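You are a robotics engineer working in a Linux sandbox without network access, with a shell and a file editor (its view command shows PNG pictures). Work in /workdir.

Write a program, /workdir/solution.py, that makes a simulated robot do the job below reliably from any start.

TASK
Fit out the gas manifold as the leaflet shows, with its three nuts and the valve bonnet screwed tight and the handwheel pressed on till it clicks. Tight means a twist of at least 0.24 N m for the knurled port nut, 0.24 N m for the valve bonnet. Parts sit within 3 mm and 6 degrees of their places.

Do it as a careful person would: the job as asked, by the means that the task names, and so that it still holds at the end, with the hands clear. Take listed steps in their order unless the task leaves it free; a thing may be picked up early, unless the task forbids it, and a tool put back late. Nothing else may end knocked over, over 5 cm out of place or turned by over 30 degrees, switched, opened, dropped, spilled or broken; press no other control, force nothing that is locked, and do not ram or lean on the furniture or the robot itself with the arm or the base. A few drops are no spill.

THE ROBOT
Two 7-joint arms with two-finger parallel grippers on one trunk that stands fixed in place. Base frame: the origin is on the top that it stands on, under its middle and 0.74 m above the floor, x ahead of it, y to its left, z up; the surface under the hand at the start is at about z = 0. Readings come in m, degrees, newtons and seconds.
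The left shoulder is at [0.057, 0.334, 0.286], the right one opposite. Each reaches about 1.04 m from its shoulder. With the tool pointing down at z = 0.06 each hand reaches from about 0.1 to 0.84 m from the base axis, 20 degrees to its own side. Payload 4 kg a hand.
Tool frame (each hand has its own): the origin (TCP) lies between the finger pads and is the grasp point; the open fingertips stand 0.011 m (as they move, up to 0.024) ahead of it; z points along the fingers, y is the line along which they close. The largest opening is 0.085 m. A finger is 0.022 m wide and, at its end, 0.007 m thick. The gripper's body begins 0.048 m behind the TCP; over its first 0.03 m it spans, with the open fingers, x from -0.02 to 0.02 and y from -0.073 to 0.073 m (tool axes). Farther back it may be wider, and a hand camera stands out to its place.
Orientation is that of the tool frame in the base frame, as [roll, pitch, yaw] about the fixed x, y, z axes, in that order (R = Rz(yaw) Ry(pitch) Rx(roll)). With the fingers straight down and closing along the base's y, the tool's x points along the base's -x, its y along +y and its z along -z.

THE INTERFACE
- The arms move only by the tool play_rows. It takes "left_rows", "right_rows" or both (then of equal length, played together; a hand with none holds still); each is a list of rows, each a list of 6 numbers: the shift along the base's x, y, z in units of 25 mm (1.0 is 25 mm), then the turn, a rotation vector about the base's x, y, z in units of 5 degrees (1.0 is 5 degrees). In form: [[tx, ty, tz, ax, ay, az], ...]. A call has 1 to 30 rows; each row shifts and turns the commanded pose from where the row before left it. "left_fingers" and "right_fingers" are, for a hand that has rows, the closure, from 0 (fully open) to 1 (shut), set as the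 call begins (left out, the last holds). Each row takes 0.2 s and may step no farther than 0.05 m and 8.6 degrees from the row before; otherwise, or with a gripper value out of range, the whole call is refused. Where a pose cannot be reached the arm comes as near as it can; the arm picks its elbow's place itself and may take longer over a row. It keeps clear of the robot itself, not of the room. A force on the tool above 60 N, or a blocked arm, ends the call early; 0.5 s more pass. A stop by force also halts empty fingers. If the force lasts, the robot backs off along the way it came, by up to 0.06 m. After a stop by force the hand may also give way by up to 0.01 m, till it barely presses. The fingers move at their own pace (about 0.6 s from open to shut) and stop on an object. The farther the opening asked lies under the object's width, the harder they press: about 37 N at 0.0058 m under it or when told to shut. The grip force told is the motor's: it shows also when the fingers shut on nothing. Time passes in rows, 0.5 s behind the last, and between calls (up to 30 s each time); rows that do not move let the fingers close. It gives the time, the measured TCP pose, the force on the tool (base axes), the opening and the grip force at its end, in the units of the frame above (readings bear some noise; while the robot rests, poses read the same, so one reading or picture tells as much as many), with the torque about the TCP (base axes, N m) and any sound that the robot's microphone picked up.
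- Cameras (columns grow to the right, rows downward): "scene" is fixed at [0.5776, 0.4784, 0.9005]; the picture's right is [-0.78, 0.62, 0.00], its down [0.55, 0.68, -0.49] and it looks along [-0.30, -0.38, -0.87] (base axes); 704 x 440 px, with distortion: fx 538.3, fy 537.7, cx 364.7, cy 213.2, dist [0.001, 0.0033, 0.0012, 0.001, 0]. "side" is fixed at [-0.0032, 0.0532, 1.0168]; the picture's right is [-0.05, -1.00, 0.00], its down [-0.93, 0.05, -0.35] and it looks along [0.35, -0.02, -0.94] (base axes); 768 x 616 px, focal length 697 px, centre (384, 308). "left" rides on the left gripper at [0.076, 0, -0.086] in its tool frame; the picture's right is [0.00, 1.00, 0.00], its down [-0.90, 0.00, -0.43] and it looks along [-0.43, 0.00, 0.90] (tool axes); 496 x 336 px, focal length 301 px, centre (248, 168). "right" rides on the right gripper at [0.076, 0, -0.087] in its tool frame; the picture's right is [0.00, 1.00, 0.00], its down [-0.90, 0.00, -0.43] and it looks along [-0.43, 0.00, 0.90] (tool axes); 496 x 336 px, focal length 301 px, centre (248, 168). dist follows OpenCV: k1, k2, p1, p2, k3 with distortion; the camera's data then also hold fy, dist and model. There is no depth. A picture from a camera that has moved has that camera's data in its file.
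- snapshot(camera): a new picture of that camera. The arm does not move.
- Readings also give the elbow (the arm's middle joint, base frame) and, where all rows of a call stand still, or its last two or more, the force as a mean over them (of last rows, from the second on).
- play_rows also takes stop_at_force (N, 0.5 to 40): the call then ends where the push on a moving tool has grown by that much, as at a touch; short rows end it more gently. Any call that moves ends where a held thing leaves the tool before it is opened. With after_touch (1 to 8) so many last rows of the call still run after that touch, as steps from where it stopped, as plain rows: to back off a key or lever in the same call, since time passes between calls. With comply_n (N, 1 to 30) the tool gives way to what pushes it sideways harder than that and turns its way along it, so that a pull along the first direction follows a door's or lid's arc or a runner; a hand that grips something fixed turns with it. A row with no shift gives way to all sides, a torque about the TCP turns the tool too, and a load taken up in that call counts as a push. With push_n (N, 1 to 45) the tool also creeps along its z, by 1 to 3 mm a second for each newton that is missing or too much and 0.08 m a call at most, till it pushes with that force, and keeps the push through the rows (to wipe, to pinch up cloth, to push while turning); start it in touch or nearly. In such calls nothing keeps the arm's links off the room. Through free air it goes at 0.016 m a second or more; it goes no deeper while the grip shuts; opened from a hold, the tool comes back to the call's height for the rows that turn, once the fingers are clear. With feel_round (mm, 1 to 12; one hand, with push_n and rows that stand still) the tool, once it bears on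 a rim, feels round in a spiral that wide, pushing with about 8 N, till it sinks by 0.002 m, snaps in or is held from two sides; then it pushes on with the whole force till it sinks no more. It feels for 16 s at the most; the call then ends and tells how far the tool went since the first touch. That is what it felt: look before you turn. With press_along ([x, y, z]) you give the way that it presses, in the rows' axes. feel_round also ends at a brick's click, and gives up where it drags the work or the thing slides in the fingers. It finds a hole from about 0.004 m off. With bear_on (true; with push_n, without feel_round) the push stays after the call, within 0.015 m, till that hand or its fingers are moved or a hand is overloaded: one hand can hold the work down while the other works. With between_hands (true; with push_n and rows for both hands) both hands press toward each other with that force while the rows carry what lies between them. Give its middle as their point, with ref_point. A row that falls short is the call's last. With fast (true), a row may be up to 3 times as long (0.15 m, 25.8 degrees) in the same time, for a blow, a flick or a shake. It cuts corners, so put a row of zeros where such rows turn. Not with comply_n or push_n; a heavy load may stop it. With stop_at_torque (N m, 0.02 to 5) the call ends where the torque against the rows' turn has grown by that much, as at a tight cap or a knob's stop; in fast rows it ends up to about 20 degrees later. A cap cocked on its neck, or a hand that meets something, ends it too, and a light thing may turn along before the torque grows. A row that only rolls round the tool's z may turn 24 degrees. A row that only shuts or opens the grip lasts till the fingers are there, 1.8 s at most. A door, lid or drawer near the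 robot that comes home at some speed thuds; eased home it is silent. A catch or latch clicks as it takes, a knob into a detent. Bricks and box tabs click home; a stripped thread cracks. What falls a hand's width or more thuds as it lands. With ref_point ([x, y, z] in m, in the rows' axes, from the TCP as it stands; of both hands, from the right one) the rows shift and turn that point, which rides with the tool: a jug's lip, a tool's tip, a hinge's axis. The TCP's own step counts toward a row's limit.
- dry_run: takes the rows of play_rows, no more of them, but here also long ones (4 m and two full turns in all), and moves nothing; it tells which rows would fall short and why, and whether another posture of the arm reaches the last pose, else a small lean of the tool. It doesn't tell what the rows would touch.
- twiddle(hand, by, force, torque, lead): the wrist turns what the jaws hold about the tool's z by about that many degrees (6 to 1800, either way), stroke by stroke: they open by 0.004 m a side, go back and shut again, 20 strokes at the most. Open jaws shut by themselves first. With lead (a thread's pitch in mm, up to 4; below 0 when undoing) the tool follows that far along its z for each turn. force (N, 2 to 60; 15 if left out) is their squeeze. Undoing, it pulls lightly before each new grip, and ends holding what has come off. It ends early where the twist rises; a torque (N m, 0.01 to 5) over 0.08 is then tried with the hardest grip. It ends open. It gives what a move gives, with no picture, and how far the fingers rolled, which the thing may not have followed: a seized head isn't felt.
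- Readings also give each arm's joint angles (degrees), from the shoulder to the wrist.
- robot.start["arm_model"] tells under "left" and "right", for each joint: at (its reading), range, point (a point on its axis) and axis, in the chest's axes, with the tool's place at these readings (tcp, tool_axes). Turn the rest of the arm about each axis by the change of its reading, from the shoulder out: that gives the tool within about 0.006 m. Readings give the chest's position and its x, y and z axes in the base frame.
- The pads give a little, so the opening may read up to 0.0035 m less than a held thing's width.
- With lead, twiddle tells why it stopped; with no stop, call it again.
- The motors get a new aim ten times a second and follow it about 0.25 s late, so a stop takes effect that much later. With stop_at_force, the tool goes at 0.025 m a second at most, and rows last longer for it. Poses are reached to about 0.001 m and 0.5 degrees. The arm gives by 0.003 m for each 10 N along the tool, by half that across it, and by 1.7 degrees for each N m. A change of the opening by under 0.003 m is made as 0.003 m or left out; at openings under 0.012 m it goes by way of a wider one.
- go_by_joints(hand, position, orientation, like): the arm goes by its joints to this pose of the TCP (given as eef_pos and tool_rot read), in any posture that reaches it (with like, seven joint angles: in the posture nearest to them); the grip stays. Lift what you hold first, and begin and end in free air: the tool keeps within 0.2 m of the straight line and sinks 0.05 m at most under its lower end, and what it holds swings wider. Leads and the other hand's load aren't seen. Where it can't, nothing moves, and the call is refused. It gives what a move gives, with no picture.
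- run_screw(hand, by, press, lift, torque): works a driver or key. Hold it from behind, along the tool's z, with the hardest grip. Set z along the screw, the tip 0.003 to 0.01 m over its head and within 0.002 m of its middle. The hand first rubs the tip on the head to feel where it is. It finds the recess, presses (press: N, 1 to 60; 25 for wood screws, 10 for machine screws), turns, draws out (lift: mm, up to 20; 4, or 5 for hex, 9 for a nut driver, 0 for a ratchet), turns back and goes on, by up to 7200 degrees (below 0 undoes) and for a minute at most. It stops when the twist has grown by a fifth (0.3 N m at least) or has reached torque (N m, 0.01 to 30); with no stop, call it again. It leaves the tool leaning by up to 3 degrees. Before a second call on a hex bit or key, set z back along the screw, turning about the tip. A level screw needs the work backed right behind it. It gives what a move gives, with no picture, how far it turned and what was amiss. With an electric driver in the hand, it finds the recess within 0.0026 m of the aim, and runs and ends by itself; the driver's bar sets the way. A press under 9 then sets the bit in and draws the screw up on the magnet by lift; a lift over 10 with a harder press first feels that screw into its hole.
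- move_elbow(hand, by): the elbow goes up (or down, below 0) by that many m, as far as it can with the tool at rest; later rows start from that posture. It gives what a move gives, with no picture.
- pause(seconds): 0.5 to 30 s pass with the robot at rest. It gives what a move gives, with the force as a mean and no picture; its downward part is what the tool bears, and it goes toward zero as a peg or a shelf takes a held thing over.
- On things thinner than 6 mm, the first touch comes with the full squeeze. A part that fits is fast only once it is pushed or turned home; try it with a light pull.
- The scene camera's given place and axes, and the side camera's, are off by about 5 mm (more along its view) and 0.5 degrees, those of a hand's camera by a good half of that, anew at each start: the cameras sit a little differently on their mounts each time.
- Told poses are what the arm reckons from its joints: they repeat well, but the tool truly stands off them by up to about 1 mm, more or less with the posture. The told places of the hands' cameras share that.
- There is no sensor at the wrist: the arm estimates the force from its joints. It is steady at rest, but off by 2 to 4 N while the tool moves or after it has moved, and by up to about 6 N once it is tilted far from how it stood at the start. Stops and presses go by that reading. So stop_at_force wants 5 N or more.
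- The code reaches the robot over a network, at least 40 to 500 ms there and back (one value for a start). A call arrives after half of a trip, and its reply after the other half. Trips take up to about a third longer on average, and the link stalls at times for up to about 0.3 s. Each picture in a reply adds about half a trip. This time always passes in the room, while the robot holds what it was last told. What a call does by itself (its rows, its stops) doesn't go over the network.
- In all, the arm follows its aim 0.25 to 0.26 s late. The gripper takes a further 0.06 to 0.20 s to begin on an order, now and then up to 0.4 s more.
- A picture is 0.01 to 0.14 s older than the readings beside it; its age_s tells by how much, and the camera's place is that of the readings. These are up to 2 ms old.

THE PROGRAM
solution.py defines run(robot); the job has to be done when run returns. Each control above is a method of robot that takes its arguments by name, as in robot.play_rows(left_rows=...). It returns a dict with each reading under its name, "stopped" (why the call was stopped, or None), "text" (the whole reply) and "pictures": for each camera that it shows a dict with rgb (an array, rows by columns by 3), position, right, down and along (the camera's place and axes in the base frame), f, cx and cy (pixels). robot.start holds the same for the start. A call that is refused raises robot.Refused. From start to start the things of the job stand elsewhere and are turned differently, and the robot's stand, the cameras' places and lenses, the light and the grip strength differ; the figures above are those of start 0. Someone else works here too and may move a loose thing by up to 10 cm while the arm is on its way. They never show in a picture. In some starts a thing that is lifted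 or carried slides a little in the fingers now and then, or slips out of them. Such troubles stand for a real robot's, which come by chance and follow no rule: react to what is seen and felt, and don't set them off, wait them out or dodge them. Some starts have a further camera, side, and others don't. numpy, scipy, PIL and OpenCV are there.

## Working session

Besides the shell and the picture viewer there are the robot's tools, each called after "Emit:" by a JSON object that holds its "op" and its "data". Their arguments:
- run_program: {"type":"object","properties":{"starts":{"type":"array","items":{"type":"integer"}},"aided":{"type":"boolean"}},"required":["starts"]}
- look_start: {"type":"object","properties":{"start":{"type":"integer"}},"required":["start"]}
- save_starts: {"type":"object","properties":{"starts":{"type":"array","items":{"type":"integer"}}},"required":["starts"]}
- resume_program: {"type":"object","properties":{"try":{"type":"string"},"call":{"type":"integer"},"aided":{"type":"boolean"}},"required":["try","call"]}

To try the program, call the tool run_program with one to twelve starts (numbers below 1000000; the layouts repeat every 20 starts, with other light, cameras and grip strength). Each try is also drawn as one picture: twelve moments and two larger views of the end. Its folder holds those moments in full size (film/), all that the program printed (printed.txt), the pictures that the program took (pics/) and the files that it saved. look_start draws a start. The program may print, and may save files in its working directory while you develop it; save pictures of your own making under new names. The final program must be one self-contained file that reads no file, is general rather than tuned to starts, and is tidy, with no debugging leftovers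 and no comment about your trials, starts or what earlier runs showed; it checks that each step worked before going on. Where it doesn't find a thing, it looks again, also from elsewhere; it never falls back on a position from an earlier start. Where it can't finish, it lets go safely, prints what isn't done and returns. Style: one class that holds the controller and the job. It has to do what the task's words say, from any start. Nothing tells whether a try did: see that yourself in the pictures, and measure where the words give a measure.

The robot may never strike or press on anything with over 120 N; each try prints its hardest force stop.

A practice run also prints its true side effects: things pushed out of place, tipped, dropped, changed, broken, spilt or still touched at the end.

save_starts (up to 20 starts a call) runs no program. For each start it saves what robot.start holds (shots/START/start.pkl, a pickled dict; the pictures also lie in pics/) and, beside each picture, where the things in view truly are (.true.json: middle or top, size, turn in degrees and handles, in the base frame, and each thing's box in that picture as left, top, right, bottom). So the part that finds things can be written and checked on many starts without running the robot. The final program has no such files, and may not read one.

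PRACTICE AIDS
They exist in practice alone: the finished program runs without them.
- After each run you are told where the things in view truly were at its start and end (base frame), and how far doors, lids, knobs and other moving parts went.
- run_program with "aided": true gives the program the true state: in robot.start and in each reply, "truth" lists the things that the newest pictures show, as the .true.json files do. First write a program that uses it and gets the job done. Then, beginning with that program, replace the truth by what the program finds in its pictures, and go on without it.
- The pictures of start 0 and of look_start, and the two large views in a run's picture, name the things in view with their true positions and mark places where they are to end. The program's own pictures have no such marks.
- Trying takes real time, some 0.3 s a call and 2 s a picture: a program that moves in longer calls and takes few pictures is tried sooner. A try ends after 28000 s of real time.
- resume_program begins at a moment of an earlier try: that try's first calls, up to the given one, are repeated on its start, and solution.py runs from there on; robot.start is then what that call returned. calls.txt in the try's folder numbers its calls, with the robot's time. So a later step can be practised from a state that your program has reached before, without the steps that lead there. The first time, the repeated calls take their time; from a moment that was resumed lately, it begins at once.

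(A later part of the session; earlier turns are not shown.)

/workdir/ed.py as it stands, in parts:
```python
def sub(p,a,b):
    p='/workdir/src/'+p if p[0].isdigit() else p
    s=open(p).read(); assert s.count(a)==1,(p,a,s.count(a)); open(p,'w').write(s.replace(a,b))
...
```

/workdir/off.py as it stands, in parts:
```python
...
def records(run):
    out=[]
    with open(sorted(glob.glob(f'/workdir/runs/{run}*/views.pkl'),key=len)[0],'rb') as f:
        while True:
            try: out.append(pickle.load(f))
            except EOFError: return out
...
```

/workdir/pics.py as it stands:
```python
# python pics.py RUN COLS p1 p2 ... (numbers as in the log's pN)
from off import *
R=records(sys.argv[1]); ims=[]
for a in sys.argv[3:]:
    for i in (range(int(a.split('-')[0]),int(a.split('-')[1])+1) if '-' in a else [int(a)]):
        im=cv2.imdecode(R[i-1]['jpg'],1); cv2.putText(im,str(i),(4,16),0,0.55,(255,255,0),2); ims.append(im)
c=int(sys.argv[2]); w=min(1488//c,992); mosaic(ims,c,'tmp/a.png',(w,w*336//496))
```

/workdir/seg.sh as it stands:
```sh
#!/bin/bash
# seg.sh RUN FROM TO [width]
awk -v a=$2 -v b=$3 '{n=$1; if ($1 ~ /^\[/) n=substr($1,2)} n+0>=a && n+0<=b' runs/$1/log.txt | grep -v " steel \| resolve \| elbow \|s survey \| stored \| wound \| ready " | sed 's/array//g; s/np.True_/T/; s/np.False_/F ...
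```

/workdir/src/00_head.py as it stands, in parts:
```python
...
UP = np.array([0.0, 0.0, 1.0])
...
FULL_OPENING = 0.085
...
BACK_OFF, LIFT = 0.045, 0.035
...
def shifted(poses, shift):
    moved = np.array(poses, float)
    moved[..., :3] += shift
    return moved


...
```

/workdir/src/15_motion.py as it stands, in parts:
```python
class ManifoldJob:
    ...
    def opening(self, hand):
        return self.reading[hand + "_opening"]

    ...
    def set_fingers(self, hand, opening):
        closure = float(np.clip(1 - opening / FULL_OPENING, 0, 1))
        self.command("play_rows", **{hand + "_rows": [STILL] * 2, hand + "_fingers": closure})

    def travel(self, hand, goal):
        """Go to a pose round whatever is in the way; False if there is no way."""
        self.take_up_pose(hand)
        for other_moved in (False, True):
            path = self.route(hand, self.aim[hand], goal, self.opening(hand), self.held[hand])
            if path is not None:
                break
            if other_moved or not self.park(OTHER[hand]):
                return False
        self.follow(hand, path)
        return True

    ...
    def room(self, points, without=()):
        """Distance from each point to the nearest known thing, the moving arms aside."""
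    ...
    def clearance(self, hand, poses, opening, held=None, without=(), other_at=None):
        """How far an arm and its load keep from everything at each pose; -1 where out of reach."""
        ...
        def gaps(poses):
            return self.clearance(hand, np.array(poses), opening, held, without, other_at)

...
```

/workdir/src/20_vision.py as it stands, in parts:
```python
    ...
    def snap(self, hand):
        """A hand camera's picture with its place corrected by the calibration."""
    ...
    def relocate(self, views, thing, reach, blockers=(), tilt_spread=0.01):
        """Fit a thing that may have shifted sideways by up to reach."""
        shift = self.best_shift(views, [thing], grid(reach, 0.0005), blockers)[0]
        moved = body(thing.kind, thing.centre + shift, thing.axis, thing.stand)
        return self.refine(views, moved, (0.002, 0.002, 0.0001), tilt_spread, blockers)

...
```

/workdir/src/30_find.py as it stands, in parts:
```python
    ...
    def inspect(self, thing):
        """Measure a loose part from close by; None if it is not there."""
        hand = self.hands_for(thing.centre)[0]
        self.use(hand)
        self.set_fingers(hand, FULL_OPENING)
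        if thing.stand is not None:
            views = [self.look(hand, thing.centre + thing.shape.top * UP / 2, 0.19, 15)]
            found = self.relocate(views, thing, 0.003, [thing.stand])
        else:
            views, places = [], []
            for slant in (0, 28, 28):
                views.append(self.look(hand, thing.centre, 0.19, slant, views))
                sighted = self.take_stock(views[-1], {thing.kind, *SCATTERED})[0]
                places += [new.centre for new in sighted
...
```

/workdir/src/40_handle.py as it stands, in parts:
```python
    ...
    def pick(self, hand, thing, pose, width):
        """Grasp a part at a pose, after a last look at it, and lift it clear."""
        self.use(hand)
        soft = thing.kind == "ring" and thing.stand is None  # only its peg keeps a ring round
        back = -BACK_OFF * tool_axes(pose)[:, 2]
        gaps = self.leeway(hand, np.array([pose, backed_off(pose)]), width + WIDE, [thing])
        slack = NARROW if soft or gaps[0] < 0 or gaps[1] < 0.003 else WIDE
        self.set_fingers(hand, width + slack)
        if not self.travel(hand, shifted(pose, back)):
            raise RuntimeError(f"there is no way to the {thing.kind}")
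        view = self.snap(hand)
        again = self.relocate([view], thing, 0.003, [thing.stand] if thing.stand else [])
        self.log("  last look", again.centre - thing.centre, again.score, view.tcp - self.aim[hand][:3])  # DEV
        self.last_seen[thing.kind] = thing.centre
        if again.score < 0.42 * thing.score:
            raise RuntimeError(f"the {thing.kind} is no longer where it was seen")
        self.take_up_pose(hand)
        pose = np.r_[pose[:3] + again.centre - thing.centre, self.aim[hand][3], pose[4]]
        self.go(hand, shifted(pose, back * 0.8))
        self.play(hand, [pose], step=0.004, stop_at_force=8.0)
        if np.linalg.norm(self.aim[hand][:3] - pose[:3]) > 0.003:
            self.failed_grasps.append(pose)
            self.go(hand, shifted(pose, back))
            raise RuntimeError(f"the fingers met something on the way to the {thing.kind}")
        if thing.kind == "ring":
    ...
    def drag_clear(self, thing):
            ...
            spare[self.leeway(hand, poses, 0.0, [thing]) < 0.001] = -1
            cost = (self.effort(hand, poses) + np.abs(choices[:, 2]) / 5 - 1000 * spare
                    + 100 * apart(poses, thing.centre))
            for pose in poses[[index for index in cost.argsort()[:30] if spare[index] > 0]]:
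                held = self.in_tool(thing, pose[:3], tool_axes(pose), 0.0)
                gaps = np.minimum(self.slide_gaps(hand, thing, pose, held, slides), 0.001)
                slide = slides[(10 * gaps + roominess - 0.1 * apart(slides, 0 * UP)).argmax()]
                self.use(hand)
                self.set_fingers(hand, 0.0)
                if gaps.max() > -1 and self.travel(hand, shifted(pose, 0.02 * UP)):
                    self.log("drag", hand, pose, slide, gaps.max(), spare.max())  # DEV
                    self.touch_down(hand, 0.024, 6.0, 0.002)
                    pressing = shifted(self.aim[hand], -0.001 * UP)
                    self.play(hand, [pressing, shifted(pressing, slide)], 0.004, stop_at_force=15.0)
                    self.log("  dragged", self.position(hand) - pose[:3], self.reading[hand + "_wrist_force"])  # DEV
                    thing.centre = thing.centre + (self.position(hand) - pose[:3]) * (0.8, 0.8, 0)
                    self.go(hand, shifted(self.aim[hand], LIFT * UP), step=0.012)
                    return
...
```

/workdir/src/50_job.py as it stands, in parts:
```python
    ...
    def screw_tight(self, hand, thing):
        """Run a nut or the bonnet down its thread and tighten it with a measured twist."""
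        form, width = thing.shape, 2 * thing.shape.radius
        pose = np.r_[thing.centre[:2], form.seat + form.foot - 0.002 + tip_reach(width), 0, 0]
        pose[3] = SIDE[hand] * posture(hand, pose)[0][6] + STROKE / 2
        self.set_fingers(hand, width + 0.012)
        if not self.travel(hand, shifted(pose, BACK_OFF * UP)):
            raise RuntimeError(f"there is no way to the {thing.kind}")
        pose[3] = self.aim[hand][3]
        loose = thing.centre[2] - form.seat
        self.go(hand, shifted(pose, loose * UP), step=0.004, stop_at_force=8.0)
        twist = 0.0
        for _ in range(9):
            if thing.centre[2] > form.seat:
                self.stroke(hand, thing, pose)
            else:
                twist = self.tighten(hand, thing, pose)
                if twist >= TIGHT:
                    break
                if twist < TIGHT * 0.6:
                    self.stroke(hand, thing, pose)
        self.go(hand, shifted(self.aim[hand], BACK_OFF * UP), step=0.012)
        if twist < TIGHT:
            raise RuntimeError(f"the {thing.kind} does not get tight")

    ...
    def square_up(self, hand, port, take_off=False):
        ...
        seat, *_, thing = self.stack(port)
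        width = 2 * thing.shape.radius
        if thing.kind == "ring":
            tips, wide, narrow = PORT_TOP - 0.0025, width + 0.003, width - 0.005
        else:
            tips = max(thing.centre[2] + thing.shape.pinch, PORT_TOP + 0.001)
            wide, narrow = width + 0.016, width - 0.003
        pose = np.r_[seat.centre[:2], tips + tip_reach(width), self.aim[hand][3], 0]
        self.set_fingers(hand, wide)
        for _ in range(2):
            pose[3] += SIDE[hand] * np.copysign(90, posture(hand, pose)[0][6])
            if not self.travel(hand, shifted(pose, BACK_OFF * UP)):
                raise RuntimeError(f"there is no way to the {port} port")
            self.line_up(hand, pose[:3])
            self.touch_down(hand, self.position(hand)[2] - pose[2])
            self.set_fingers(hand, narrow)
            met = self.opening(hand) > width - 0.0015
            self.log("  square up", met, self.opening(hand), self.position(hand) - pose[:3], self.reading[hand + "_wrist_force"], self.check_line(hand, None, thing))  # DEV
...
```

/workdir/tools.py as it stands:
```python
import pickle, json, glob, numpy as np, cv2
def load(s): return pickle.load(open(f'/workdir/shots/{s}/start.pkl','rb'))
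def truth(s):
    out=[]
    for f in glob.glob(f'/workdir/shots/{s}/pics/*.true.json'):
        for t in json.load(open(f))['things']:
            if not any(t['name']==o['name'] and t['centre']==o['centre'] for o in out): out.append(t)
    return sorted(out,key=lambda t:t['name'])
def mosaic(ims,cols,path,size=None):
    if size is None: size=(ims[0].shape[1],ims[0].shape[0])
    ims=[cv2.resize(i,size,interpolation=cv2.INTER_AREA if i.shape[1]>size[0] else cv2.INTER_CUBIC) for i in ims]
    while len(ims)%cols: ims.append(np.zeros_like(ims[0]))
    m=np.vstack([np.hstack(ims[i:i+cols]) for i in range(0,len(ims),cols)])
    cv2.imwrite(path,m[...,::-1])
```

```bash
cd /workdir && python t10.py 2>&1 | grep -v "way out" | cut -c1-220
```

```text
===== poppet
turning plan {'cost': np.float64(20.725), 'hand': 'right', 'pose': array([  0.5041,  -0.3249,   0.0298, 180.6237,   0.    ]), 'width': np.float64(0.013800000000000002), 'pitch': -5, 'stands': np.False_} [-0.006   0.     
  now [ 0.4046 -0.2502  0.0173] [0.5   0.866 0.   ] 0.6
turning plan {'cost': np.float64(2.25), 'hand': 'right', 'pose': array([  0.4115,  -0.2382,   0.0361, 240.    , -40.    ]), 'width': np.float64(0.013800000000000002), 'pitch': 50, 'stands': np.True_} [ 0.0015 -0.      0.
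  now [ 0.4046 -0.2102  0.0234] [0. 0. 1.] 1.4
grasp right [  0.4046  -0.2102   0.0525 340.       0.    ] 0.0 2.486660439542569
 -> True 0.7
===== bonnet
turning plan {'cost': np.float64(21.125), 'hand': 'right', 'pose': array([ 0.5164, -0.4115,  0.0464, 44.7068, -5.    ]), 'width': np.float64(0.0355), 'pitch': -40, 'stands': np.False_} [-0.0068 -0.      0.0306]
  now [ 0.4445 -0.2902  0.0282] [ 0.1736  0.9848 -0.    ] 0.9
turning plan {'cost': np.float64(2.25), 'hand': 'right', 'pose': array([ 0.4461, -0.2812,  0.0437, 80.    , 50.    ]), 'width': np.float64(0.0355), 'pitch': -40, 'stands': np.True_} [-0.006   0.      0.0171]
  now [ 0.4446 -0.2502  0.031 ] [0. 0. 1.] 2.8
grasp right [  0.4446  -0.2502   0.0383 330.       0.    ] 0.0 2.395820628859504
 -> True 0.7
===== handwheel
turning plan {'cost': np.float64(22.125), 'hand': 'right', 'pose': array([  0.25  ,  -0.3138,   0.0339,  90.    , -45.    ]), 'width': np.float64(0.0412), 'pitch': 40, 'stands': np.False_} [0.0006 0.     0.0202]
  now [ 0.4045 -0.2902  0.031 ] [ 0.1736  0.9848 -0.    ] 2.1
turning plan {'cost': np.float64(2.25), 'hand': 'right', 'pose': array([ 0.4074, -0.2737,  0.0462, 80.    , 45.    ]), 'width': np.float64(0.0412), 'pitch': -45, 'stands': np.True_} [0.0011 0.     0.0226]
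  now [ 0.4046 -0.2502  0.0192] [0. 0. 1.] 1.2
grasp right [  0.4046  -0.2502   0.0367 340.       0.    ] 0.0 2.3661586749211923
 -> True 0.7
===== nut
turning plan {'cost': np.float64(22.125), 'hand': 'left', 'pose': array([  0.253 ,   0.1831,   0.0396, 100.    , -45.    ]), 'width': np.float64(0.0355), 'pitch': 40, 'stands': np.False_} [0.0001 0.     0.0244]
  now [0.2048 0.03   0.0282] [-0.766  -0.6428 -0.    ] 4.0
turning plan {'cost': np.float64(20.0), 'hand': 'left', 'pose': array([   0.205 ,    0.0301,    0.0464, -140.    ,    0.    ]), 'width': np.float64(0.0355), 'pitch': 0, 'stands': np.False_} [-0.0002  0.      0.0183]
  now [ 0.2047 -0.05    0.0282] [ 0.766  -0.6428  0.    ] 1.1
turning plan {'cost': np.float64(2.25), 'hand': 'right', 'pose': array([  0.2144,  -0.0581,   0.0464, 140.    , -35.    ]), 'width': np.float64(0.0355), 'pitch': 55, 'stands': np.True_} [0.0002 0.     0.0221]
  now [ 0.4046 -0.2502  0.0221] [0. 0. 1.] 0.7
grasp right [  0.4046  -0.2502   0.0374 340.       0.    ] 0.0 2.361526414697466
 -> True 0.7
===== nut
turning plan {'cost': np.float64(20.0), 'hand': 'left', 'pose': array([0.4698, 0.2   , 0.0465, 0.    , 0.    ]), 'width': np.float64(0.0355), 'pitch': 0, 'stands': np.False_} [-0.0002  0.      0.0183]
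  now [0.2048 0.03   0.0282] [0.5   0.866 0.   ] 1.5
turning plan {'cost': np.float64(2.25), 'hand': 'left', 'pose': array([  0.2125,   0.0433,   0.0467, 240.    , -40.    ]), 'width': np.float64(0.0355), 'pitch': 50, 'stands': np.True_} [0.0002 0.     0.0241]
  now [ 0.2446 -0.2501  0.0221] [0. 0. 1.] 0.9
grasp right [  0.2466  -0.2466   0.037  240.     -10.    ] -10.0 10.06273967128445
 -> True 0.1
===== ferrule
turning plan {'cost': np.float64(3.943265727242686), 'hand': 'left', 'pose': array([  0.45  ,   0.1084,   0.0402, 270.    , -15.    ]), 'width': np.float64(0.0195), 'pitch': 55, 'stands': np.True_} [-0.003   0.      0.02
  now [ 0.2447 -0.0501  0.0168] [0. 0. 1.] 1.5
grasp right [ 0.2447 -0.0501  0.0393 20.      0.    ] 0.0 4.176286919614274
 -> True 0.3
===== copper pipe
turning plan {'cost': np.float64(20.125), 'hand': 'left', 'pose': array([0.2516, 0.2   , 0.0359, 0.    , 5.    ]), 'width': np.float64(0.011699999999999999), 'pitch': 0, 'stands': np.False_} [-0.0001  0.      0.0197]
  now [0.2048 0.03   0.0163] [0.5   0.866 0.   ] 0.8
turning plan {'cost': np.float64(20.0), 'hand': 'left', 'pose': array([ 0.2048,  0.0299,  0.0359, 60.    ,  0.    ]), 'width': np.float64(0.011699999999999999), 'pitch': 0, 'stands': np.False_} [-0.0001 -0.      0.0197]
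grasp left [  0.2179   0.0526   0.0367 240.     -35.    ] 54.99999999999999 30.531378506280177
 -> True 1.5
===== copper pipe
turning plan {'cost': np.float64(20.0), 'hand': 'left', 'pose': array([ 0.45 ,  0.025,  0.036, 90.   ,  0.   ]), 'width': np.float64(0.011699999999999999), 'pitch': 0, 'stands': np.False_} [ 0.025  -0.      0.0197]
grasp left [ 0.45    0.0212  0.0399 90.     35.    ] -55.0 36.31451067400287
 -> True 3.0
===== ring
turning plan {'cost': np.float64(5.114229665462741), 'hand': 'left', 'pose': array([  0.2458,   0.2015,   0.0356, 160.    ,  -5.    ]), 'width': np.float64(0.019), 'pitch': 0, 'stands': np.True_} [0.0065 0.     0.0232]
  now [0.2449 0.1099 0.0119] [0. 0. 1.] 0.4
grasp left [  0.2449   0.1099   0.0347 350.       0.    ] 0.0 7.2336309657078335
 -> True 0.1
```

Emit:
{"op": "resume_program", "data": {"try": "031_start58", "call": 1003, "aided": true}}

```text
start 58: the program ran to its end; ended at 2073 s after 88 calls; force stops 0; side effects: none; picture: runs/032_start58/film.png
truly, at the start (base frame, m): seal ring middle [0.36, 0.37, 0.021], turned -90.0 degrees; copper inlet pipe middle [0.46, 0.268, 0.049], turned -90.0 degrees; seal ring middle [0.36, 0.315, 0.021], turned -90.0 degrees; brass ferrule middle [0.276, 0.058, 0.017], turned 54.0 degrees; ceramic probe tube middle [0.46, 0.372, 0.049], turned -90.0 degrees; seal ring middle [0.36, 0.26, 0.021], turned -90.0 degrees; brass ferrule middle [0.297, 0.371, 0.017], turned 63.0 degrees; blanking rod middle [0.46, 0.32, 0.049], turned -90.0 degrees; valve poppet middle [0.477, -0.369, 0.014], turned 149.0 degrees; knurled port nut middle [0.216, 0.106, 0.022], turned 67.0 degrees; knurled port nut middle [0.292, 0.186, 0.022], turned 117.0 degrees; knurled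 port nut middle [0.19, -0.003, 0.017], turned 64.0 degrees; valve bonnet middle [0.38, -0.248, 0.031], turned 164.0 degrees; valve handwheel middle [0.547, -0.288, 0.011], turned 119.0 degrees; gas manifold middle [0.415, 0.03, 0.054], turned -90.0 degrees; manifold leaflet middle [0.64, 0.03, 0.133], turned -90.0 degrees
truly, at the end (base frame, m): seal ring middle [0.415, 0.07, 0.094], turned -143.0 degrees; copper inlet pipe middle [0.415, 0.15, 0.111], turned -150.0 degrees; seal ring middle [0.415, 0.151, 0.094], turned -104.0 degrees; brass ferrule middle [0.415, 0.07, 0.103], turned 58.0 degrees; ceramic probe tube middle [0.415, 0.07, 0.111], turned -124.0 degrees; seal ring middle [0.414, -0.009, 0.094], turned -132.0 degrees; brass ferrule middle [0.415, 0.151, 0.103], turned 23.0 degrees; blanking rod middle [0.414, -0.01, 0.111], turned -147.0 degrees; valve poppet middle [0.413, -0.09, 0.095], turned 179.0 degrees; knurled port nut middle [0.415, 0.15, 0.102], turned 63.0 degrees; knurled port nut middle [0.415, 0.07, 0.102], turned 95.0 degrees; knurled port nut middle [0.414, -0.01, 0.102], turned 9.0 degrees; valve bonnet middle [0.414, -0.09, 0.11], turned 161.0 degrees; valve handwheel middle [0.414, -0.09, 0.128], turned 131.0 degrees; gas manifold middle [0.415, 0.03, 0.054], turned -90.0 degrees; manifold kit board middle [0.37, 0.03, 0.015], turned -90.0 degrees
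The manifold is fitted out.
```

```bash
cd /workdir && grep -hE "inspected (nut|bonnet).*tilt 1[5-8][0-9]" runs/*/log.txt | cut -c1-200 | head; echo; grep -hE "inspected (nut|bonnet) \[[^]]*\] 1[5-8][0-9]\." runs/*/log.txt | cut -c1-200 | head -5;  echo; ./seg.sh 031_start52 240 305 230
```

```text
806 p179 1742s inspected nut [0.353 0.2709 0.0221] 2.7133e-05 [-0. -0. 1.] 0.0854 | TRUE [0.3, 0.134, 0.022] tilt 180 err [ 53. 136.9 0.1]
814 p182 1763s inspected nut [0.2992 0.1338 0.0231] 179.3193 [ 0.0113 -0.0037 -0.9999] 0.7166 | TRUE [0.3, 0.134, 0.022] tilt 180 err [-0.8 -0.2 1.1]
837 p188 1814s inspected nut [0.3004 0.1349 0.023 ] 178.7160 [ 0.0195 0.0111 -0.9997] 0.7097 | TRUE [0.301, 0.134, 0.022] tilt 180 err [-0.6 0.9 1. ]
862 p193 1873s inspected nut [0.2963 0.2289 0.0239] 179.0920 [ 0.0132 -0.0088 -0.9999] 0.7257 | TRUE [0.297, 0.229, 0.022] tilt 180 err [-0.7 -0.1 1.9]
882 p198 1918s inspected nut [0.2952 0.2295 0.0239] 178.8989 [-0.0186 0.0046 -0.9998] 0.7492 | TRUE [0.296, 0.23, 0.022] tilt 180 err [-0.8 -0.5 1.9]
905 p203 1966s inspected nut [0.2941 0.2288 0.0238] 178.9599 [ 0.0133 -0.0123 -0.9998] 0.7289 | TRUE [0.294, 0.229, 0.022] tilt 180 err [ 0.1 -0.2 1.8]
927 p208 2010s inspected nut [0.2948 0.2288 0.0241] 179.3351 [ 0.0108 -0.0042 -0.9999] 0.7332 | TRUE [0.295, 0.229, 0.022] tilt 180 err [-0.2 -0.2 2.1]
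951 p214 2067s inspected nut [0.2936 0.2297 0.0232] 179.6962 [-0.0048 0.0022 -1. ] 0.7212 | TRUE [0.294, 0.23, 0.022] tilt 180 err [-0.4 -0.3 1.2]
974 p219 2119s inspected nut [0.2954 0.2304 0.0236] 179.0263 [ 0.013 -0.0109 -0.9999] 0.7384 | TRUE [0.296, 0.23, 0.022] tilt 180 err [-0.6 0.4 1.6]
996 p224 2163s inspected nut [0.2956 0.2284 0.0238] 179.2400 [ 0.0127 -0.0039 -0.9999] 0.7310 | TRUE [0.296, 0.228, 0.022] tilt 180 err [-0.4 0.4 1.8]

799 p176 1725s inspected nut [0.364 0.3039 0.0245] 172.3867 [ 0.1131 -0.0691 -0.9912] 0.1039 | TRUE [0.415, 0.15, 0.102] tilt 0 err [-51. 153.9 -77.5]
814 p182 1763s inspected nut [0.2992 0.1338 0.0231] 179.3193 [ 0.0113 -0.0037 -0.9999] 0.7166 | TRUE [0.3, 0.134, 0.022] tilt 180 err [-0.8 -0.2 1.1]
837 p188 1814s inspected nut [0.3004 0.1349 0.023 ] 178.7160 [ 0.0195 0.0111 -0.9997] 0.7097 | TRUE [0.301, 0.134, 0.022] tilt 180 err [-0.6 0.9 1. ]
862 p193 1873s inspected nut [0.2963 0.2289 0.0239] 179.0920 [ 0.0132 -0.0088 -0.9999] 0.7257 | TRUE [0.297, 0.229, 0.022] tilt 180 err [-0.7 -0.1 1.9]
882 p198 1918s inspected nut [0.2952 0.2295 0.0239] 178.8989 [-0.0186 0.0046 -0.9998] 0.7492 | TRUE [0.296, 0.23, 0.022] tilt 180 err [-0.8 -0.5 1.9]

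   [240 play_rows] None ['heard: thud']
242 p55 452s INJECT drop ferrule [-.04 .12 .144] (([-.04 , .119, .029]), 0)
242 p55 452s  play short left [ .3751 .1497 .144 180. -. ] [.3749 .1495 .1443] True [] [44.2, 20.6, 19.2, 116.5, -9.9, 44.5, -18.8]
242 p55 452s LOST ferrule [.3749 .1495 .1443] .014
242 p55 452s TROUBLE the ferrule is not in the fingers
244 p56 455s kit check [-.0005 . . ] .8857
244 p56 455s STEP ('ferrule', 'GAS')
255 p59 475s inspected ferrule [.2662 .2479 .0168] 7.9180e-05 [ . -. 1.] .7793 | TRUE [.266, .249, .017] tilt 0 err [ .2 -1.1 -.2]
255 p59 475s grasp left [ .2675 .2463 .0392 310. 5. ] 4.9999 4.3092
258 p60 482s  last look [.0003 .0003 . ] .7702 [-.0002 -.0002 .0005]
261 p60 488s  gripped .0196 [ .0007 .0008 -.0006] 18.0
262 p60 489s  lifted [.0001 . .0218] | TRUE held [ .0008 -.0006 .0221] tilt 0
264 p61 494s  held [ .0002 -.0001 .0213] [ .1151 -.0002 -.9934] was [.0001 . .0218] [.65, .65, .7, .7, .69, .58, .68, .52, .48, .45] | TRUE held [.0013 .0005 .0217] tilt 1
264 p61 494s  guide port [ .0001 -.0002 -. ] .7974
268 p61 500s  above [-.001 .0005 -.0003] | TRUE [.414, .151, .108] tilt 1 yaw -177.0
269 p61 502s  down -.0006 [-.7, .5, 2.6] | TRUE [.415, .15, .102] tilt 0 yaw -177.0
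276 p63 513s verify ferrule GAS [-.0002 .0004] .0006 2.7950 .6489 | TRUE [.415, .15, .103] tilt 0 err [. .1 .6]
276 p63 513s STEP ('ferrule', 'PROBE')
285 p66 528s inspected ferrule [.3755 .1487 .029 ] 3.8956e-05 [-. . 1.] .6643 | TRUE [.375, .149, .029] tilt 0 err [ .5 -.3 -. ]
285 p66 528s grasp left [ .3755 .1487 .0515 180. . ] -2.8196e-05 2.9622
288 p67 536s  last look [ .0006 -.0037 . ] .1894 [-.0004 .0003 .0008]
288 p67 536s TROUBLE the ferrule is no longer where it was seen
290 p68 540s kit check [-.001 . . ] .8096
290 p68 540s STEP ('ferrule', 'PROBE')
299 p71 558s inspected ferrule [.3756 .1487 .0289] .0001 [-. . 1.] .6682 | TRUE [.375, .149, .029] tilt 0 err [ .6 -.3 -.1]
299 p71 558s grasp left [ .3756 .1487 .0514 180. . ] -.0001 3.9113
303 p72 567s  last look [-.0031 -.0027 . ] .1734 [ .0001 .0007 -.0007]
303 p72 567s TROUBLE the ferrule is no longer where it was seen
305 p73 571s kit check [-.0005 -.0005 . ] .8175
305 p73 571s STEP ('ferrule', 'PROBE')
```

```bash
cd /workdir && python pics.py 031_start52 3 64 65 66 67
```

```text
(no output)
```

View /workdir/tmp/a.png

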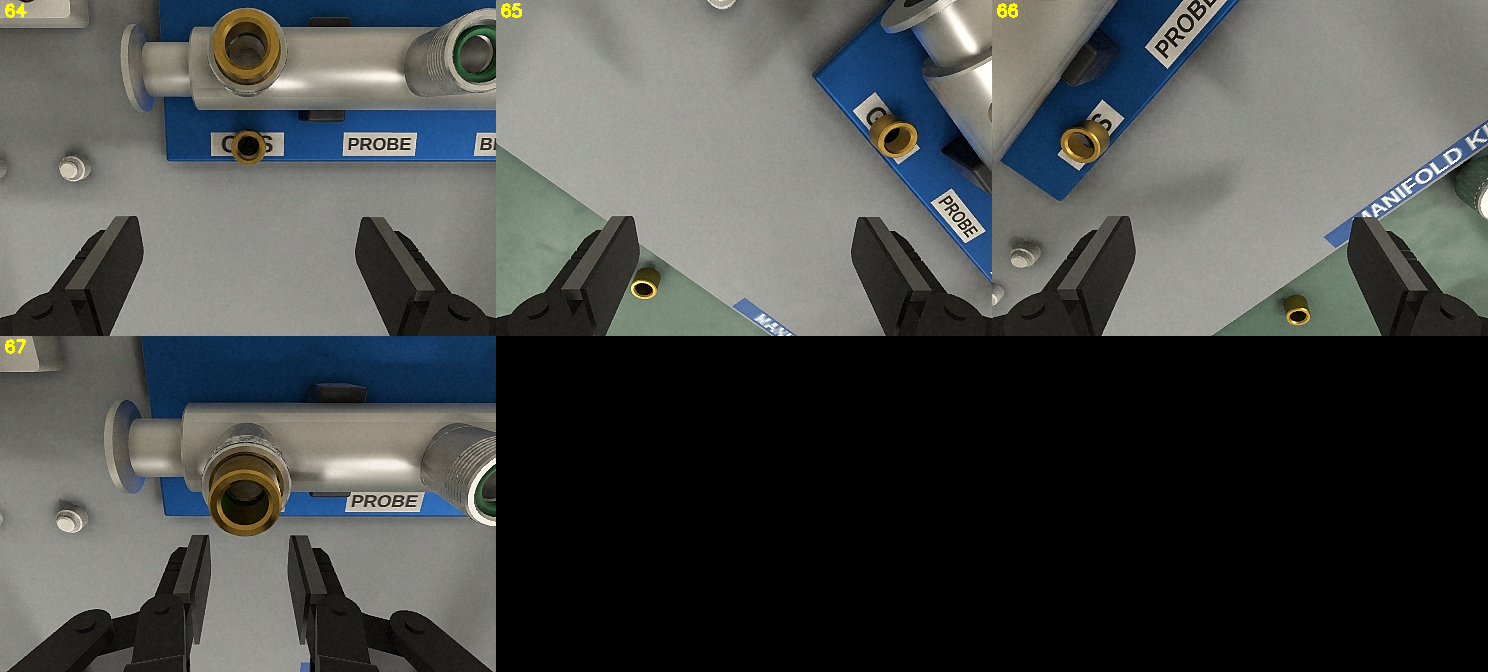

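```bash
cd /workdir && grep -E "kit check|manifold|calibrated" runs/031_start41/log.txt | cut -c1-200 | head -20; ./seg.sh 031_start41 268 345 220 | head -60
```

```text
5 p1 13s manifold (0.6494, array([0.4137, 0.0297, 0. ]), -0.4999) [(0.17, 135), (0.35, -4), (0.18, -37)]
17 p7 34s calibrated left [ 1.3803 1.5027 -3.712 ] [ 0.0675 -0.2975 0.2797] [ 0.4145 0.0305 -0.0001] -0.1636 0.5470 [134.4111 114.7461 106.2705]
34 p13 72s calibrated right [-2.3956 -0.1817 -1.2986] [-0.4471 0.4006 -0.2222] [ 0.4148 0.0296 -0.0001] 0.0905 0.6227 [111. 111.2676 113.0625]
111 p36 225s kit check [0.001 0. 0. ] 0.6371
171 p44 334s kit check [-0.0005 0.001 0. ] 0.6836
271 p68 520s kit check [0.001 0.0005 0. ] 0.6934
304 p80 589s kit check [-0.0045 0.001 0. ] 0.2810
306 p81 591s manifold (0.7383, array([0.389 , 0.0291, 0. ]), 9.1000) [(0.24, -174), (0.55, 7), (0.21, -24)]
318 p87 613s calibrated left [ 1.3803 1.5027 -3.712 ] [ 0.0675 -0.2975 0.2797] [ 0.3892 0.0296 -0. ] 9.3830 0.5681 [141.6221 121.4766 112.1123]
443 p128 880s kit check [-0.0005 0.0005 0. ] 0.7146
457 p133 911s kit check [-0.0005 0.0005 0. ] 0.7058
612 p172 1227s kit check [-0.0005 0. 0. ] 0.7001
688 p196 1378s kit check [-0.0005 0. 0. ] 0.7164
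741 p212 1480s kit check [-0.0005 0. 0. ] 0.7120
903 p269 1805s kit check [ 0.0015 -0.0005 0. ] 0.6896
949 p286 1888s kit check [-0.0005 0.0005 0. ] 0.7276
985 p295 1960s kit check [-0.0005 0.0005 0. ] 0.6976
1010 p300 2013s kit check [-0.0005 0. 0. ] 0.7068
1193 p360 2392s kit check [ 0.0015 -0.0005 0. ] 0.6741
269 p67 516s INJECT drop ring [-.038 .05 .146] (([-.038, .049, .024]), 0)
269 p67 516s  play short left [ .4544 -.0099 .1401 . .0001] [.3768 .0802 .1456] True [] [27.9, 25.3, -14.0, 108.2, 8.1, 47.6, 133.7]
269 p67 516s LOST ring [.3768 .0802 .1456] .0088
269 p67 516s TROUBLE the ring is not in the fingers
271 p68 520s kit check [.001 .0005 . ] .6934
271 p68 520s STEP ('ring', 'BLANK')
300 p79 580s inspected ring [.376 .0803 .0239] 3.1218e-05 [-. . 1.] .5206 | TRUE [.377, .079, .024] tilt 0 err [-1. 1.3 -.1]
300 p79 580s grasp left [.376 .0803 .0467 . . ] 1.3092e-05 7.5162
   [302 play_rows] row 6 (left hand): the held thing left the tool
302 p79 586s  play short left [.376 .0803 .0917 . . ] [.3634 .135 .1262] True [] [20.1, 23.6, -16.8, 116.7, 10.8, 41.7, 136.3]
302 p79 586s TROUBLE the left arm stopped short: row 6 (left hand): the held thing left the tool
304 p80 589s kit check [-.0045 .001 . ] .2810
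306 p81 591s manifold (.7383, ([.389 , .0291, . ]), 9.1000) [(.24, -174), (.55, 7), (.21, -24)]
318 p87 613s calibration views 6
318 p87 613s calibrated left [ 1.3803 1.5027 -3.712 ] [ .0675 -.2975 .2797] [ .3892 .0296 -. ] 9.3830 .5681 [141.6221 121.4766 112.1123]
```

```bash
cd /workdir && python - <<'E'
from off import *
R=records('031_start41')
print(R[78]['state']['aim'], R[78]['opening'])
E
sed -n 299,304p runs/031_start41/calls.txt | cut -c1-200; python pics.py 031_start41 3 77 78 79 80
```

```text
{'left': array([  0.4114,   0.1557,   0.1105,   0.    , -15.    ]), 'right': array([  0.39,  -0.4 ,   0.21, -50.  ,   0.  ])} 0.0847
299 579.5 s play_rows
300 579.8 s snapshot
301 584.0 s play_rows
302 585.8 s play_rows
303 589.0 s play_rows
304 589.4 s snapshot
```

View /workdir/tmp/a.png

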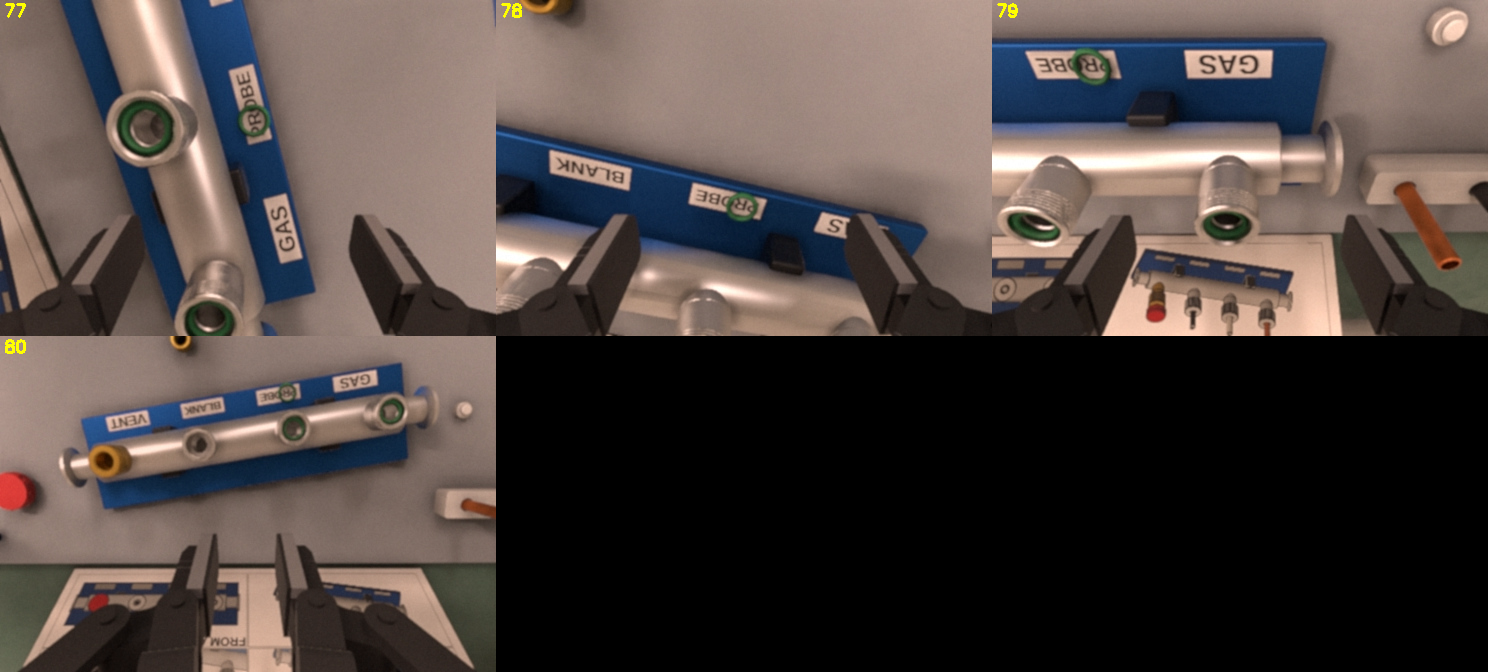

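```bash
cd /workdir && cat > ed_a.py <<'E'
from ed import *
sub('src/15_motion.py','''    def travel(self, hand, goal):''','''    def prepare_fingers(self, hand, opening):
        """Open or close the empty fingers, after rising clear of whatever they would meet."""
        poses = np.array([shifted(self.aim[hand], rise * UP) for rise in np.arange(0, 0.1, 0.015)])
        clear = np.min([self.clearance(hand, poses, width)
                        for width in np.linspace(self.opening(hand), opening, 4)], axis=0) > 0.002
        if abs(opening - self.opening(hand)) > 0.003 and clear.argmax() > 0:
            self.log("  rising for the fingers", self.aim[hand], opening, clear.argmax())  # DEV
            self.travel(hand, poses[clear.argmax()])
        self.set_fingers(hand, opening)

    def travel(self, hand, goal):''')
sub('src/30_find.py','''        self.set_fingers(hand, FULL_OPENING)
        if thing.stand is not None:''','''        self.prepare_fingers(hand, FULL_OPENING)
        if thing.stand is not None:''')
sub('src/40_handle.py','''        self.set_fingers(hand, width + slack)
        if not self.travel(hand, shifted(pose, back)):
            raise RuntimeError(f"there is no way to the {thing.kind}")
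        view = self.snap(hand)
        again = self.relocate([view], thing, 0.003, [thing.stand] if thing.stand else [])
''','''        self.prepare_fingers(hand, width + slack)
        if not self.travel(hand, shifted(pose, back)):
            raise RuntimeError(f"there is no way to the {thing.kind}")
        view = self.snap(hand)
        again = self.relocate([view], thing, 0.003, [thing.stand] if thing.stand else [])
        if self.room(np.linspace(thing.centre, view.place, 40)[6:], [thing]).min() < 0.003:
            self.log("  hidden", again.score)  # DEV
            again = thing  # something stands between it and the camera
''')
sub('src/40_handle.py','''        if again.score < 0.42 * thing.score:
''','''        if again.score < 0.42 * thing.score:
            self.failed_grasps.append(pose)
''')
sub('src/40_handle.py','''                self.set_fingers(hand, 0.0)
                if gaps.max()''','''                self.prepare_fingers(hand, 0.0)
                if gaps.max()''')
sub('src/50_job.py','''        self.set_fingers(hand, 0.0)
        if not self.travel(hand, above):''','''        self.prepare_fingers(hand, 0.0)
        if not self.travel(hand, above):''')
sub('src/50_job.py','''        self.set_fingers(hand, width + 0.012)
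        if not self.travel(hand, shifted(pose, BACK_OFF * UP)):''','''        self.prepare_fingers(hand, width + 0.012)
        if not self.travel(hand, shifted(pose, BACK_OFF * UP)):''')
sub('src/50_job.py','''        self.set_fingers(hand, FULL_OPENING)
        target, views''','''        self.prepare_fingers(hand, FULL_OPENING)
        target, views''')
sub('src/50_job.py','''        self.set_fingers(hand, wide)
        for _ in range(2):''','''        self.prepare_fingers(hand, wide)
        for _ in range(2):''')
E
python ed_a.py; grep -n "set_fingers" src/*.py | cut -c1-140; ./seg.sh 031_start41 345 750 210 | grep -v "play short" | head -90
```

```text
src/15_motion.py:103:    def set_fingers(self, hand, opening):
src/15_motion.py:115:        self.set_fingers(hand, opening)
src/40_handle.py:160:        self.set_fingers(hand, width - (0.0045 if soft else 0.006))
src/40_handle.py:164:            self.set_fingers(hand, max(self.opening(hand), width) + slack)
src/40_handle.py:290:        self.set_fingers(hand, held.width + 0.012)
src/50_job.py:138:        self.set_fingers(hand, width - 0.002)
src/50_job.py:141:        self.set_fingers(hand, width + 0.012)
src/50_job.py:156:        self.set_fingers(hand, width - 0.008)
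src/50_job.py:158:        self.set_fingers(hand, width + 0.012)
src/50_job.py:209:            self.set_fingers(hand, narrow)
src/50_job.py:219:            self.set_fingers(hand, wide)
397 p114 783s STEP ('ring', 'BLANK')
437 p126 867s inspected ring [.343 .0723 .0239] 6.5679e-05 [-. -. 1.] .5818 | TRUE [.343, .071, .024] tilt 0 err [-. 1.3 -.1]
437 p126 867s grasp left [ .343 .0723 .0467 190. . ] -6.3603e-05 7.2928
441 p127 877s  last look [-.0007 -.0001 -. ] .1611 [ .0001 .0004 -.0002]
441 p127 877s TROUBLE the ring is no longer where it was seen
443 p128 880s kit check [-.0005 .0005 . ] .7146
443 p128 880s STEP ('ring', 'BLANK')
451 p131 897s inspected ring [.3428 .0716 .0239] 8.9723e-05 [-. -. 1.] .5452 | TRUE [.343, .071, .024] tilt 0 err [-.2 .6 -.1]
451 p131 897s grasp left [ .3428 .0716 .0467 190. . ] -8.9655e-05 8.3132
455 p132 908s  last look [-.0015 .0028 -. ] .1346 [-.0001 . .0004]
455 p132 908s TROUBLE the ring is no longer where it was seen
457 p133 911s kit check [-.0005 .0005 . ] .7058
457 p133 911s STEP ('ring', 'BLANK')
462 p135 920s inspect: nothing at ring [.3428 .0716 .0239]
501 p148 998s inspected ring [.3421 .072 .0239] .0001 [-. . 1.] .6126 | TRUE [.343, .071, .024] tilt 0 err [-.9 1. -.1]
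501 p148 998s grasp left [ .3421 .072 .0467 10. . ] .0001 7.1812
505 p149 1006s  last look [.0011 .0006 . ] .6402 [ .0002 -.0001 -.0003]
   [508 play_rows] row 5 (left hand): force
510 p149 1015s  gripped .0147 [ .0003 -.0003 .0001] 1.3
512 p150 1017s  green .2906 | TRUE held [ .0005 -.0014 .0228] tilt 0
512 p150 1017s  lifted [.0003 . .0229] | TRUE held [ .0005 -.0014 .0228] tilt 0
514 p151 1023s  green .0726 | TRUE held [ .0003 -.002 .0225] tilt 1
514 p151 1023s  guide port [.0006 .0016 . ] .5334
517 p151 1028s  above [-.0004 .0002 .0005] | TRUE [.396, -.009, .104] tilt 1 yaw -122.0
518 p151 1030s  down | TRUE [.396, -.01, .102] tilt 1 yaw -122.0
525 p151 1046s  square up False .0136 [-.0013 -.0005 .0017] [-3.3, -.1, 7.0] | TRUE [.396, -.01, .094] tilt 0 yaw -121.0
532 p151 1062s  square up False .0136 [ .0001 -.0001 .0018] [-.3, .5, 5.6] | TRUE [.396, -.01, .094] tilt 0 yaw -121.0
539 p153 1072s verify ring BLANK [ .0008 -.0002] .0013 1.7167 .5971 | TRUE [.396, -.01, .094] tilt 0 err [ .5 -. 1.4]
539 p153 1072s STEP ('ferrule', 'GAS')
547 p156 1086s inspected ferrule [.1883 .124 .0097] 11.7476 [ .183 -.0893 .9791] .0 | TRUE [.189, .123, .01] tilt 90 err [-.7 1. -.3]
558 p159 1113s inspected ferrule [ .2913 -.0374 .0168] .0001 [-. -. 1.] .6485 | TRUE [.291, -.037, .017] tilt 0 err [ .3 -.4 -.2]
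558 p159 1113s grasp right [ .2913 -.0374 .0393 300. . ] 7.3253e-05 .6219
561 p160 1119s  last look [-.0002 -.0005 -. ] .6608 [-.0002 -.0001 -.0001]
564 p160 1126s  gripped .0196 [-.0001 .0003 .0003] 40.3
565 p160 1128s  lifted [-.0003 . .0228] | TRUE held [.0008 .0004 .0227] tilt 0
567 p161 1132s  held [-.0004 -.0004 .0225] [ .0279 -. -.9996] was [-.0003 . .0228] [.53, .53, .59, .58, .59, .42, .58, .42, .29, .32] | TRUE held [ .0004 -.0002 .023 ] tilt 0
567 p161 1132s  guide port [-.0001 -.001 -. ] .5866
571 p161 1139s  above [-.0002 .0005 -.0001] | TRUE [.369, .149, .108] tilt 2 yaw -142.0
572 p161 1141s  down .0006 [-.6, -1.9, 4.1] | TRUE [.37, .148, .103] tilt 2 yaw -142.0
579 p163 1153s verify ferrule GAS [-.0003 -.0006] -.0001 3.7866 .5864 | TRUE [.37, .148, .103] tilt 3 err [-.7 -.6 -.1]
579 p163 1153s STEP ('ferrule', 'PROBE')
589 p166 1174s inspected ferrule [.1919 .3495 .0149] 12.9926 [-.1454 -.1715 .9744] .3599 | TRUE [.192, .349, .007] tilt 0 err [-.1 .5 7.9]
599 p170 1192s inspected ferrule [.1927 .3503 .0127] 1.9012 [-.0332 -.0006 .9994] .3625 | TRUE [.192, .349, .007] tilt 0 err [.7 1.3 5.7]
599 p170 1192s  way out [. . .] -.0019 -.0019
599 p170 1192s turning plan {'cost': 2.2021, 'hand': 'left', 'pose': ([ .1947, .3503, .037 , -178.9964, -25. ]), 'width': .0195, 'pitch': -25, 'stands': T} [ .0085 -. .0229]
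604 p171 1207s  last look [ .0033 -.0016 -. ] .2517 [ .0003 -.0003 -. ]
607 p171 1218s  gripped .0141 [.0001 .0005 .0014] .8
609 p171 1221s TROUBLE the fingers missed the ferrule
612 p172 1227s kit check [-.0005 . . ] .7001
612 p172 1227s STEP ('ferrule', 'PROBE')
624 p175 1250s inspected ferrule [.1906 .3484 .0168] 5.7342e-05 [ . -. 1.] .3034 | TRUE [.19, .349, .007] tilt 0 err [ .6 -.6 9.8]
635 p179 1268s inspected ferrule [.1904 .3484 .0168] 5.5488e-05 [ . -. 1.] .3280 | TRUE [.19, .349, .007] tilt 0 err [ .4 -.6 9.8]
645 p183 1286s inspected ferrule [.1878 .1238 .0094] 12.5635 [ .2061 -.0697 .9761] .0 | TRUE [.189, .123, .01] tilt 90 err [-1.2 .8 -.6]
654 p186 1306s inspected ferrule [.1898 .349 .0154] 8.5600 [.1159 .0934 .9889] .3315 | TRUE [.19, .349, .007] tilt 0 err [-.2 . 8.4]
664 p190 1325s inspected ferrule [.1899 .3493 .0172] 14.4062 [-.0305 .2469 .9686] .3220 | TRUE [.19, .349, .007] tilt 0 err [-.1 .3 10.2]
678 p194 1352s inspected ferrule [.1902 .3494 .0153] 18.8986 [-.0341 .3221 .9461] .3822 | TRUE [.19, .349, .007] tilt 0 err [.2 .4 8.3]
678 p194 1352s  way out [. . .] -.0017 -.0017
678 p194 1352s  way out [. . .] -.0017 -.0017
678 p194 1352s turning plan {'cost': 4.0368, 'hand': 'left', 'pose': ([ .1915, .3371, .0353, 96.0401, -45. ]), 'width': .0195, 'pitch': -40, 'stands': T} [ .0054 -. .0229]
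686 p195 1373s  last look [-.001 .0042 . ] .1353 [-.0004 -.0007 .0002]
686 p195 1373s TROUBLE the ferrule is no longer where it was seen
688 p196 1378s kit check [-.0005 . . ] .7164
688 p196 1378s STEP ('ferrule', 'PROBE')
698 p199 1398s inspected ferrule [.1906 .3484 .0168] 5.0976e-05 [ . -. 1.] .3026 | TRUE [.19, .349, .007] tilt 0 err [ .6 -.6 9.8]
708 p203 1414s inspected ferrule [.19 .3495 .0168] 6.1714e-05 [-. -. 1.] .2985 | TRUE [.19, .349, .007] tilt 0 err [. .5 9.8]
718 p207 1432s inspected ferrule [.1879 .124 .0104] 50.2209 [ .0212 -.7682 .6398] .3105 | TRUE [.189, .123, .01] tilt 90 err [-1.1 1. .4]
727 p210 1447s inspected ferrule [.1901 .3484 .0156] 10.0042 [ .1651 -.054 .9848] .3615 | TRUE [.19, .349, .007] tilt 0 err [ .1 -.6 8.6]
727 p210 1447s  way out [. . .] -.0002 -.0002
727 p210 1447s turning plan {'cost': 1.7503, 'hand': 'left', 'pose': ([ .2008, .3449, .036 , 161.8926, -40. ]), 'width': .0195, 'pitch': -30, 'stands': T} [ .0045 -. .0228]
733 p211 1463s  last look [ .0019 -.0006 -. ] .2222 [-.0004 -.0003 .0002]
736 p211 1470s  gripped .0136 [ .0007 .0001 -.0006] .1
738 p211 1473s TROUBLE the fingers missed the ferrule
741 p212 1480s kit check [-.0005 . . ] .7120
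741 p212 1480s STEP ('ferrule', 'PROBE')
```

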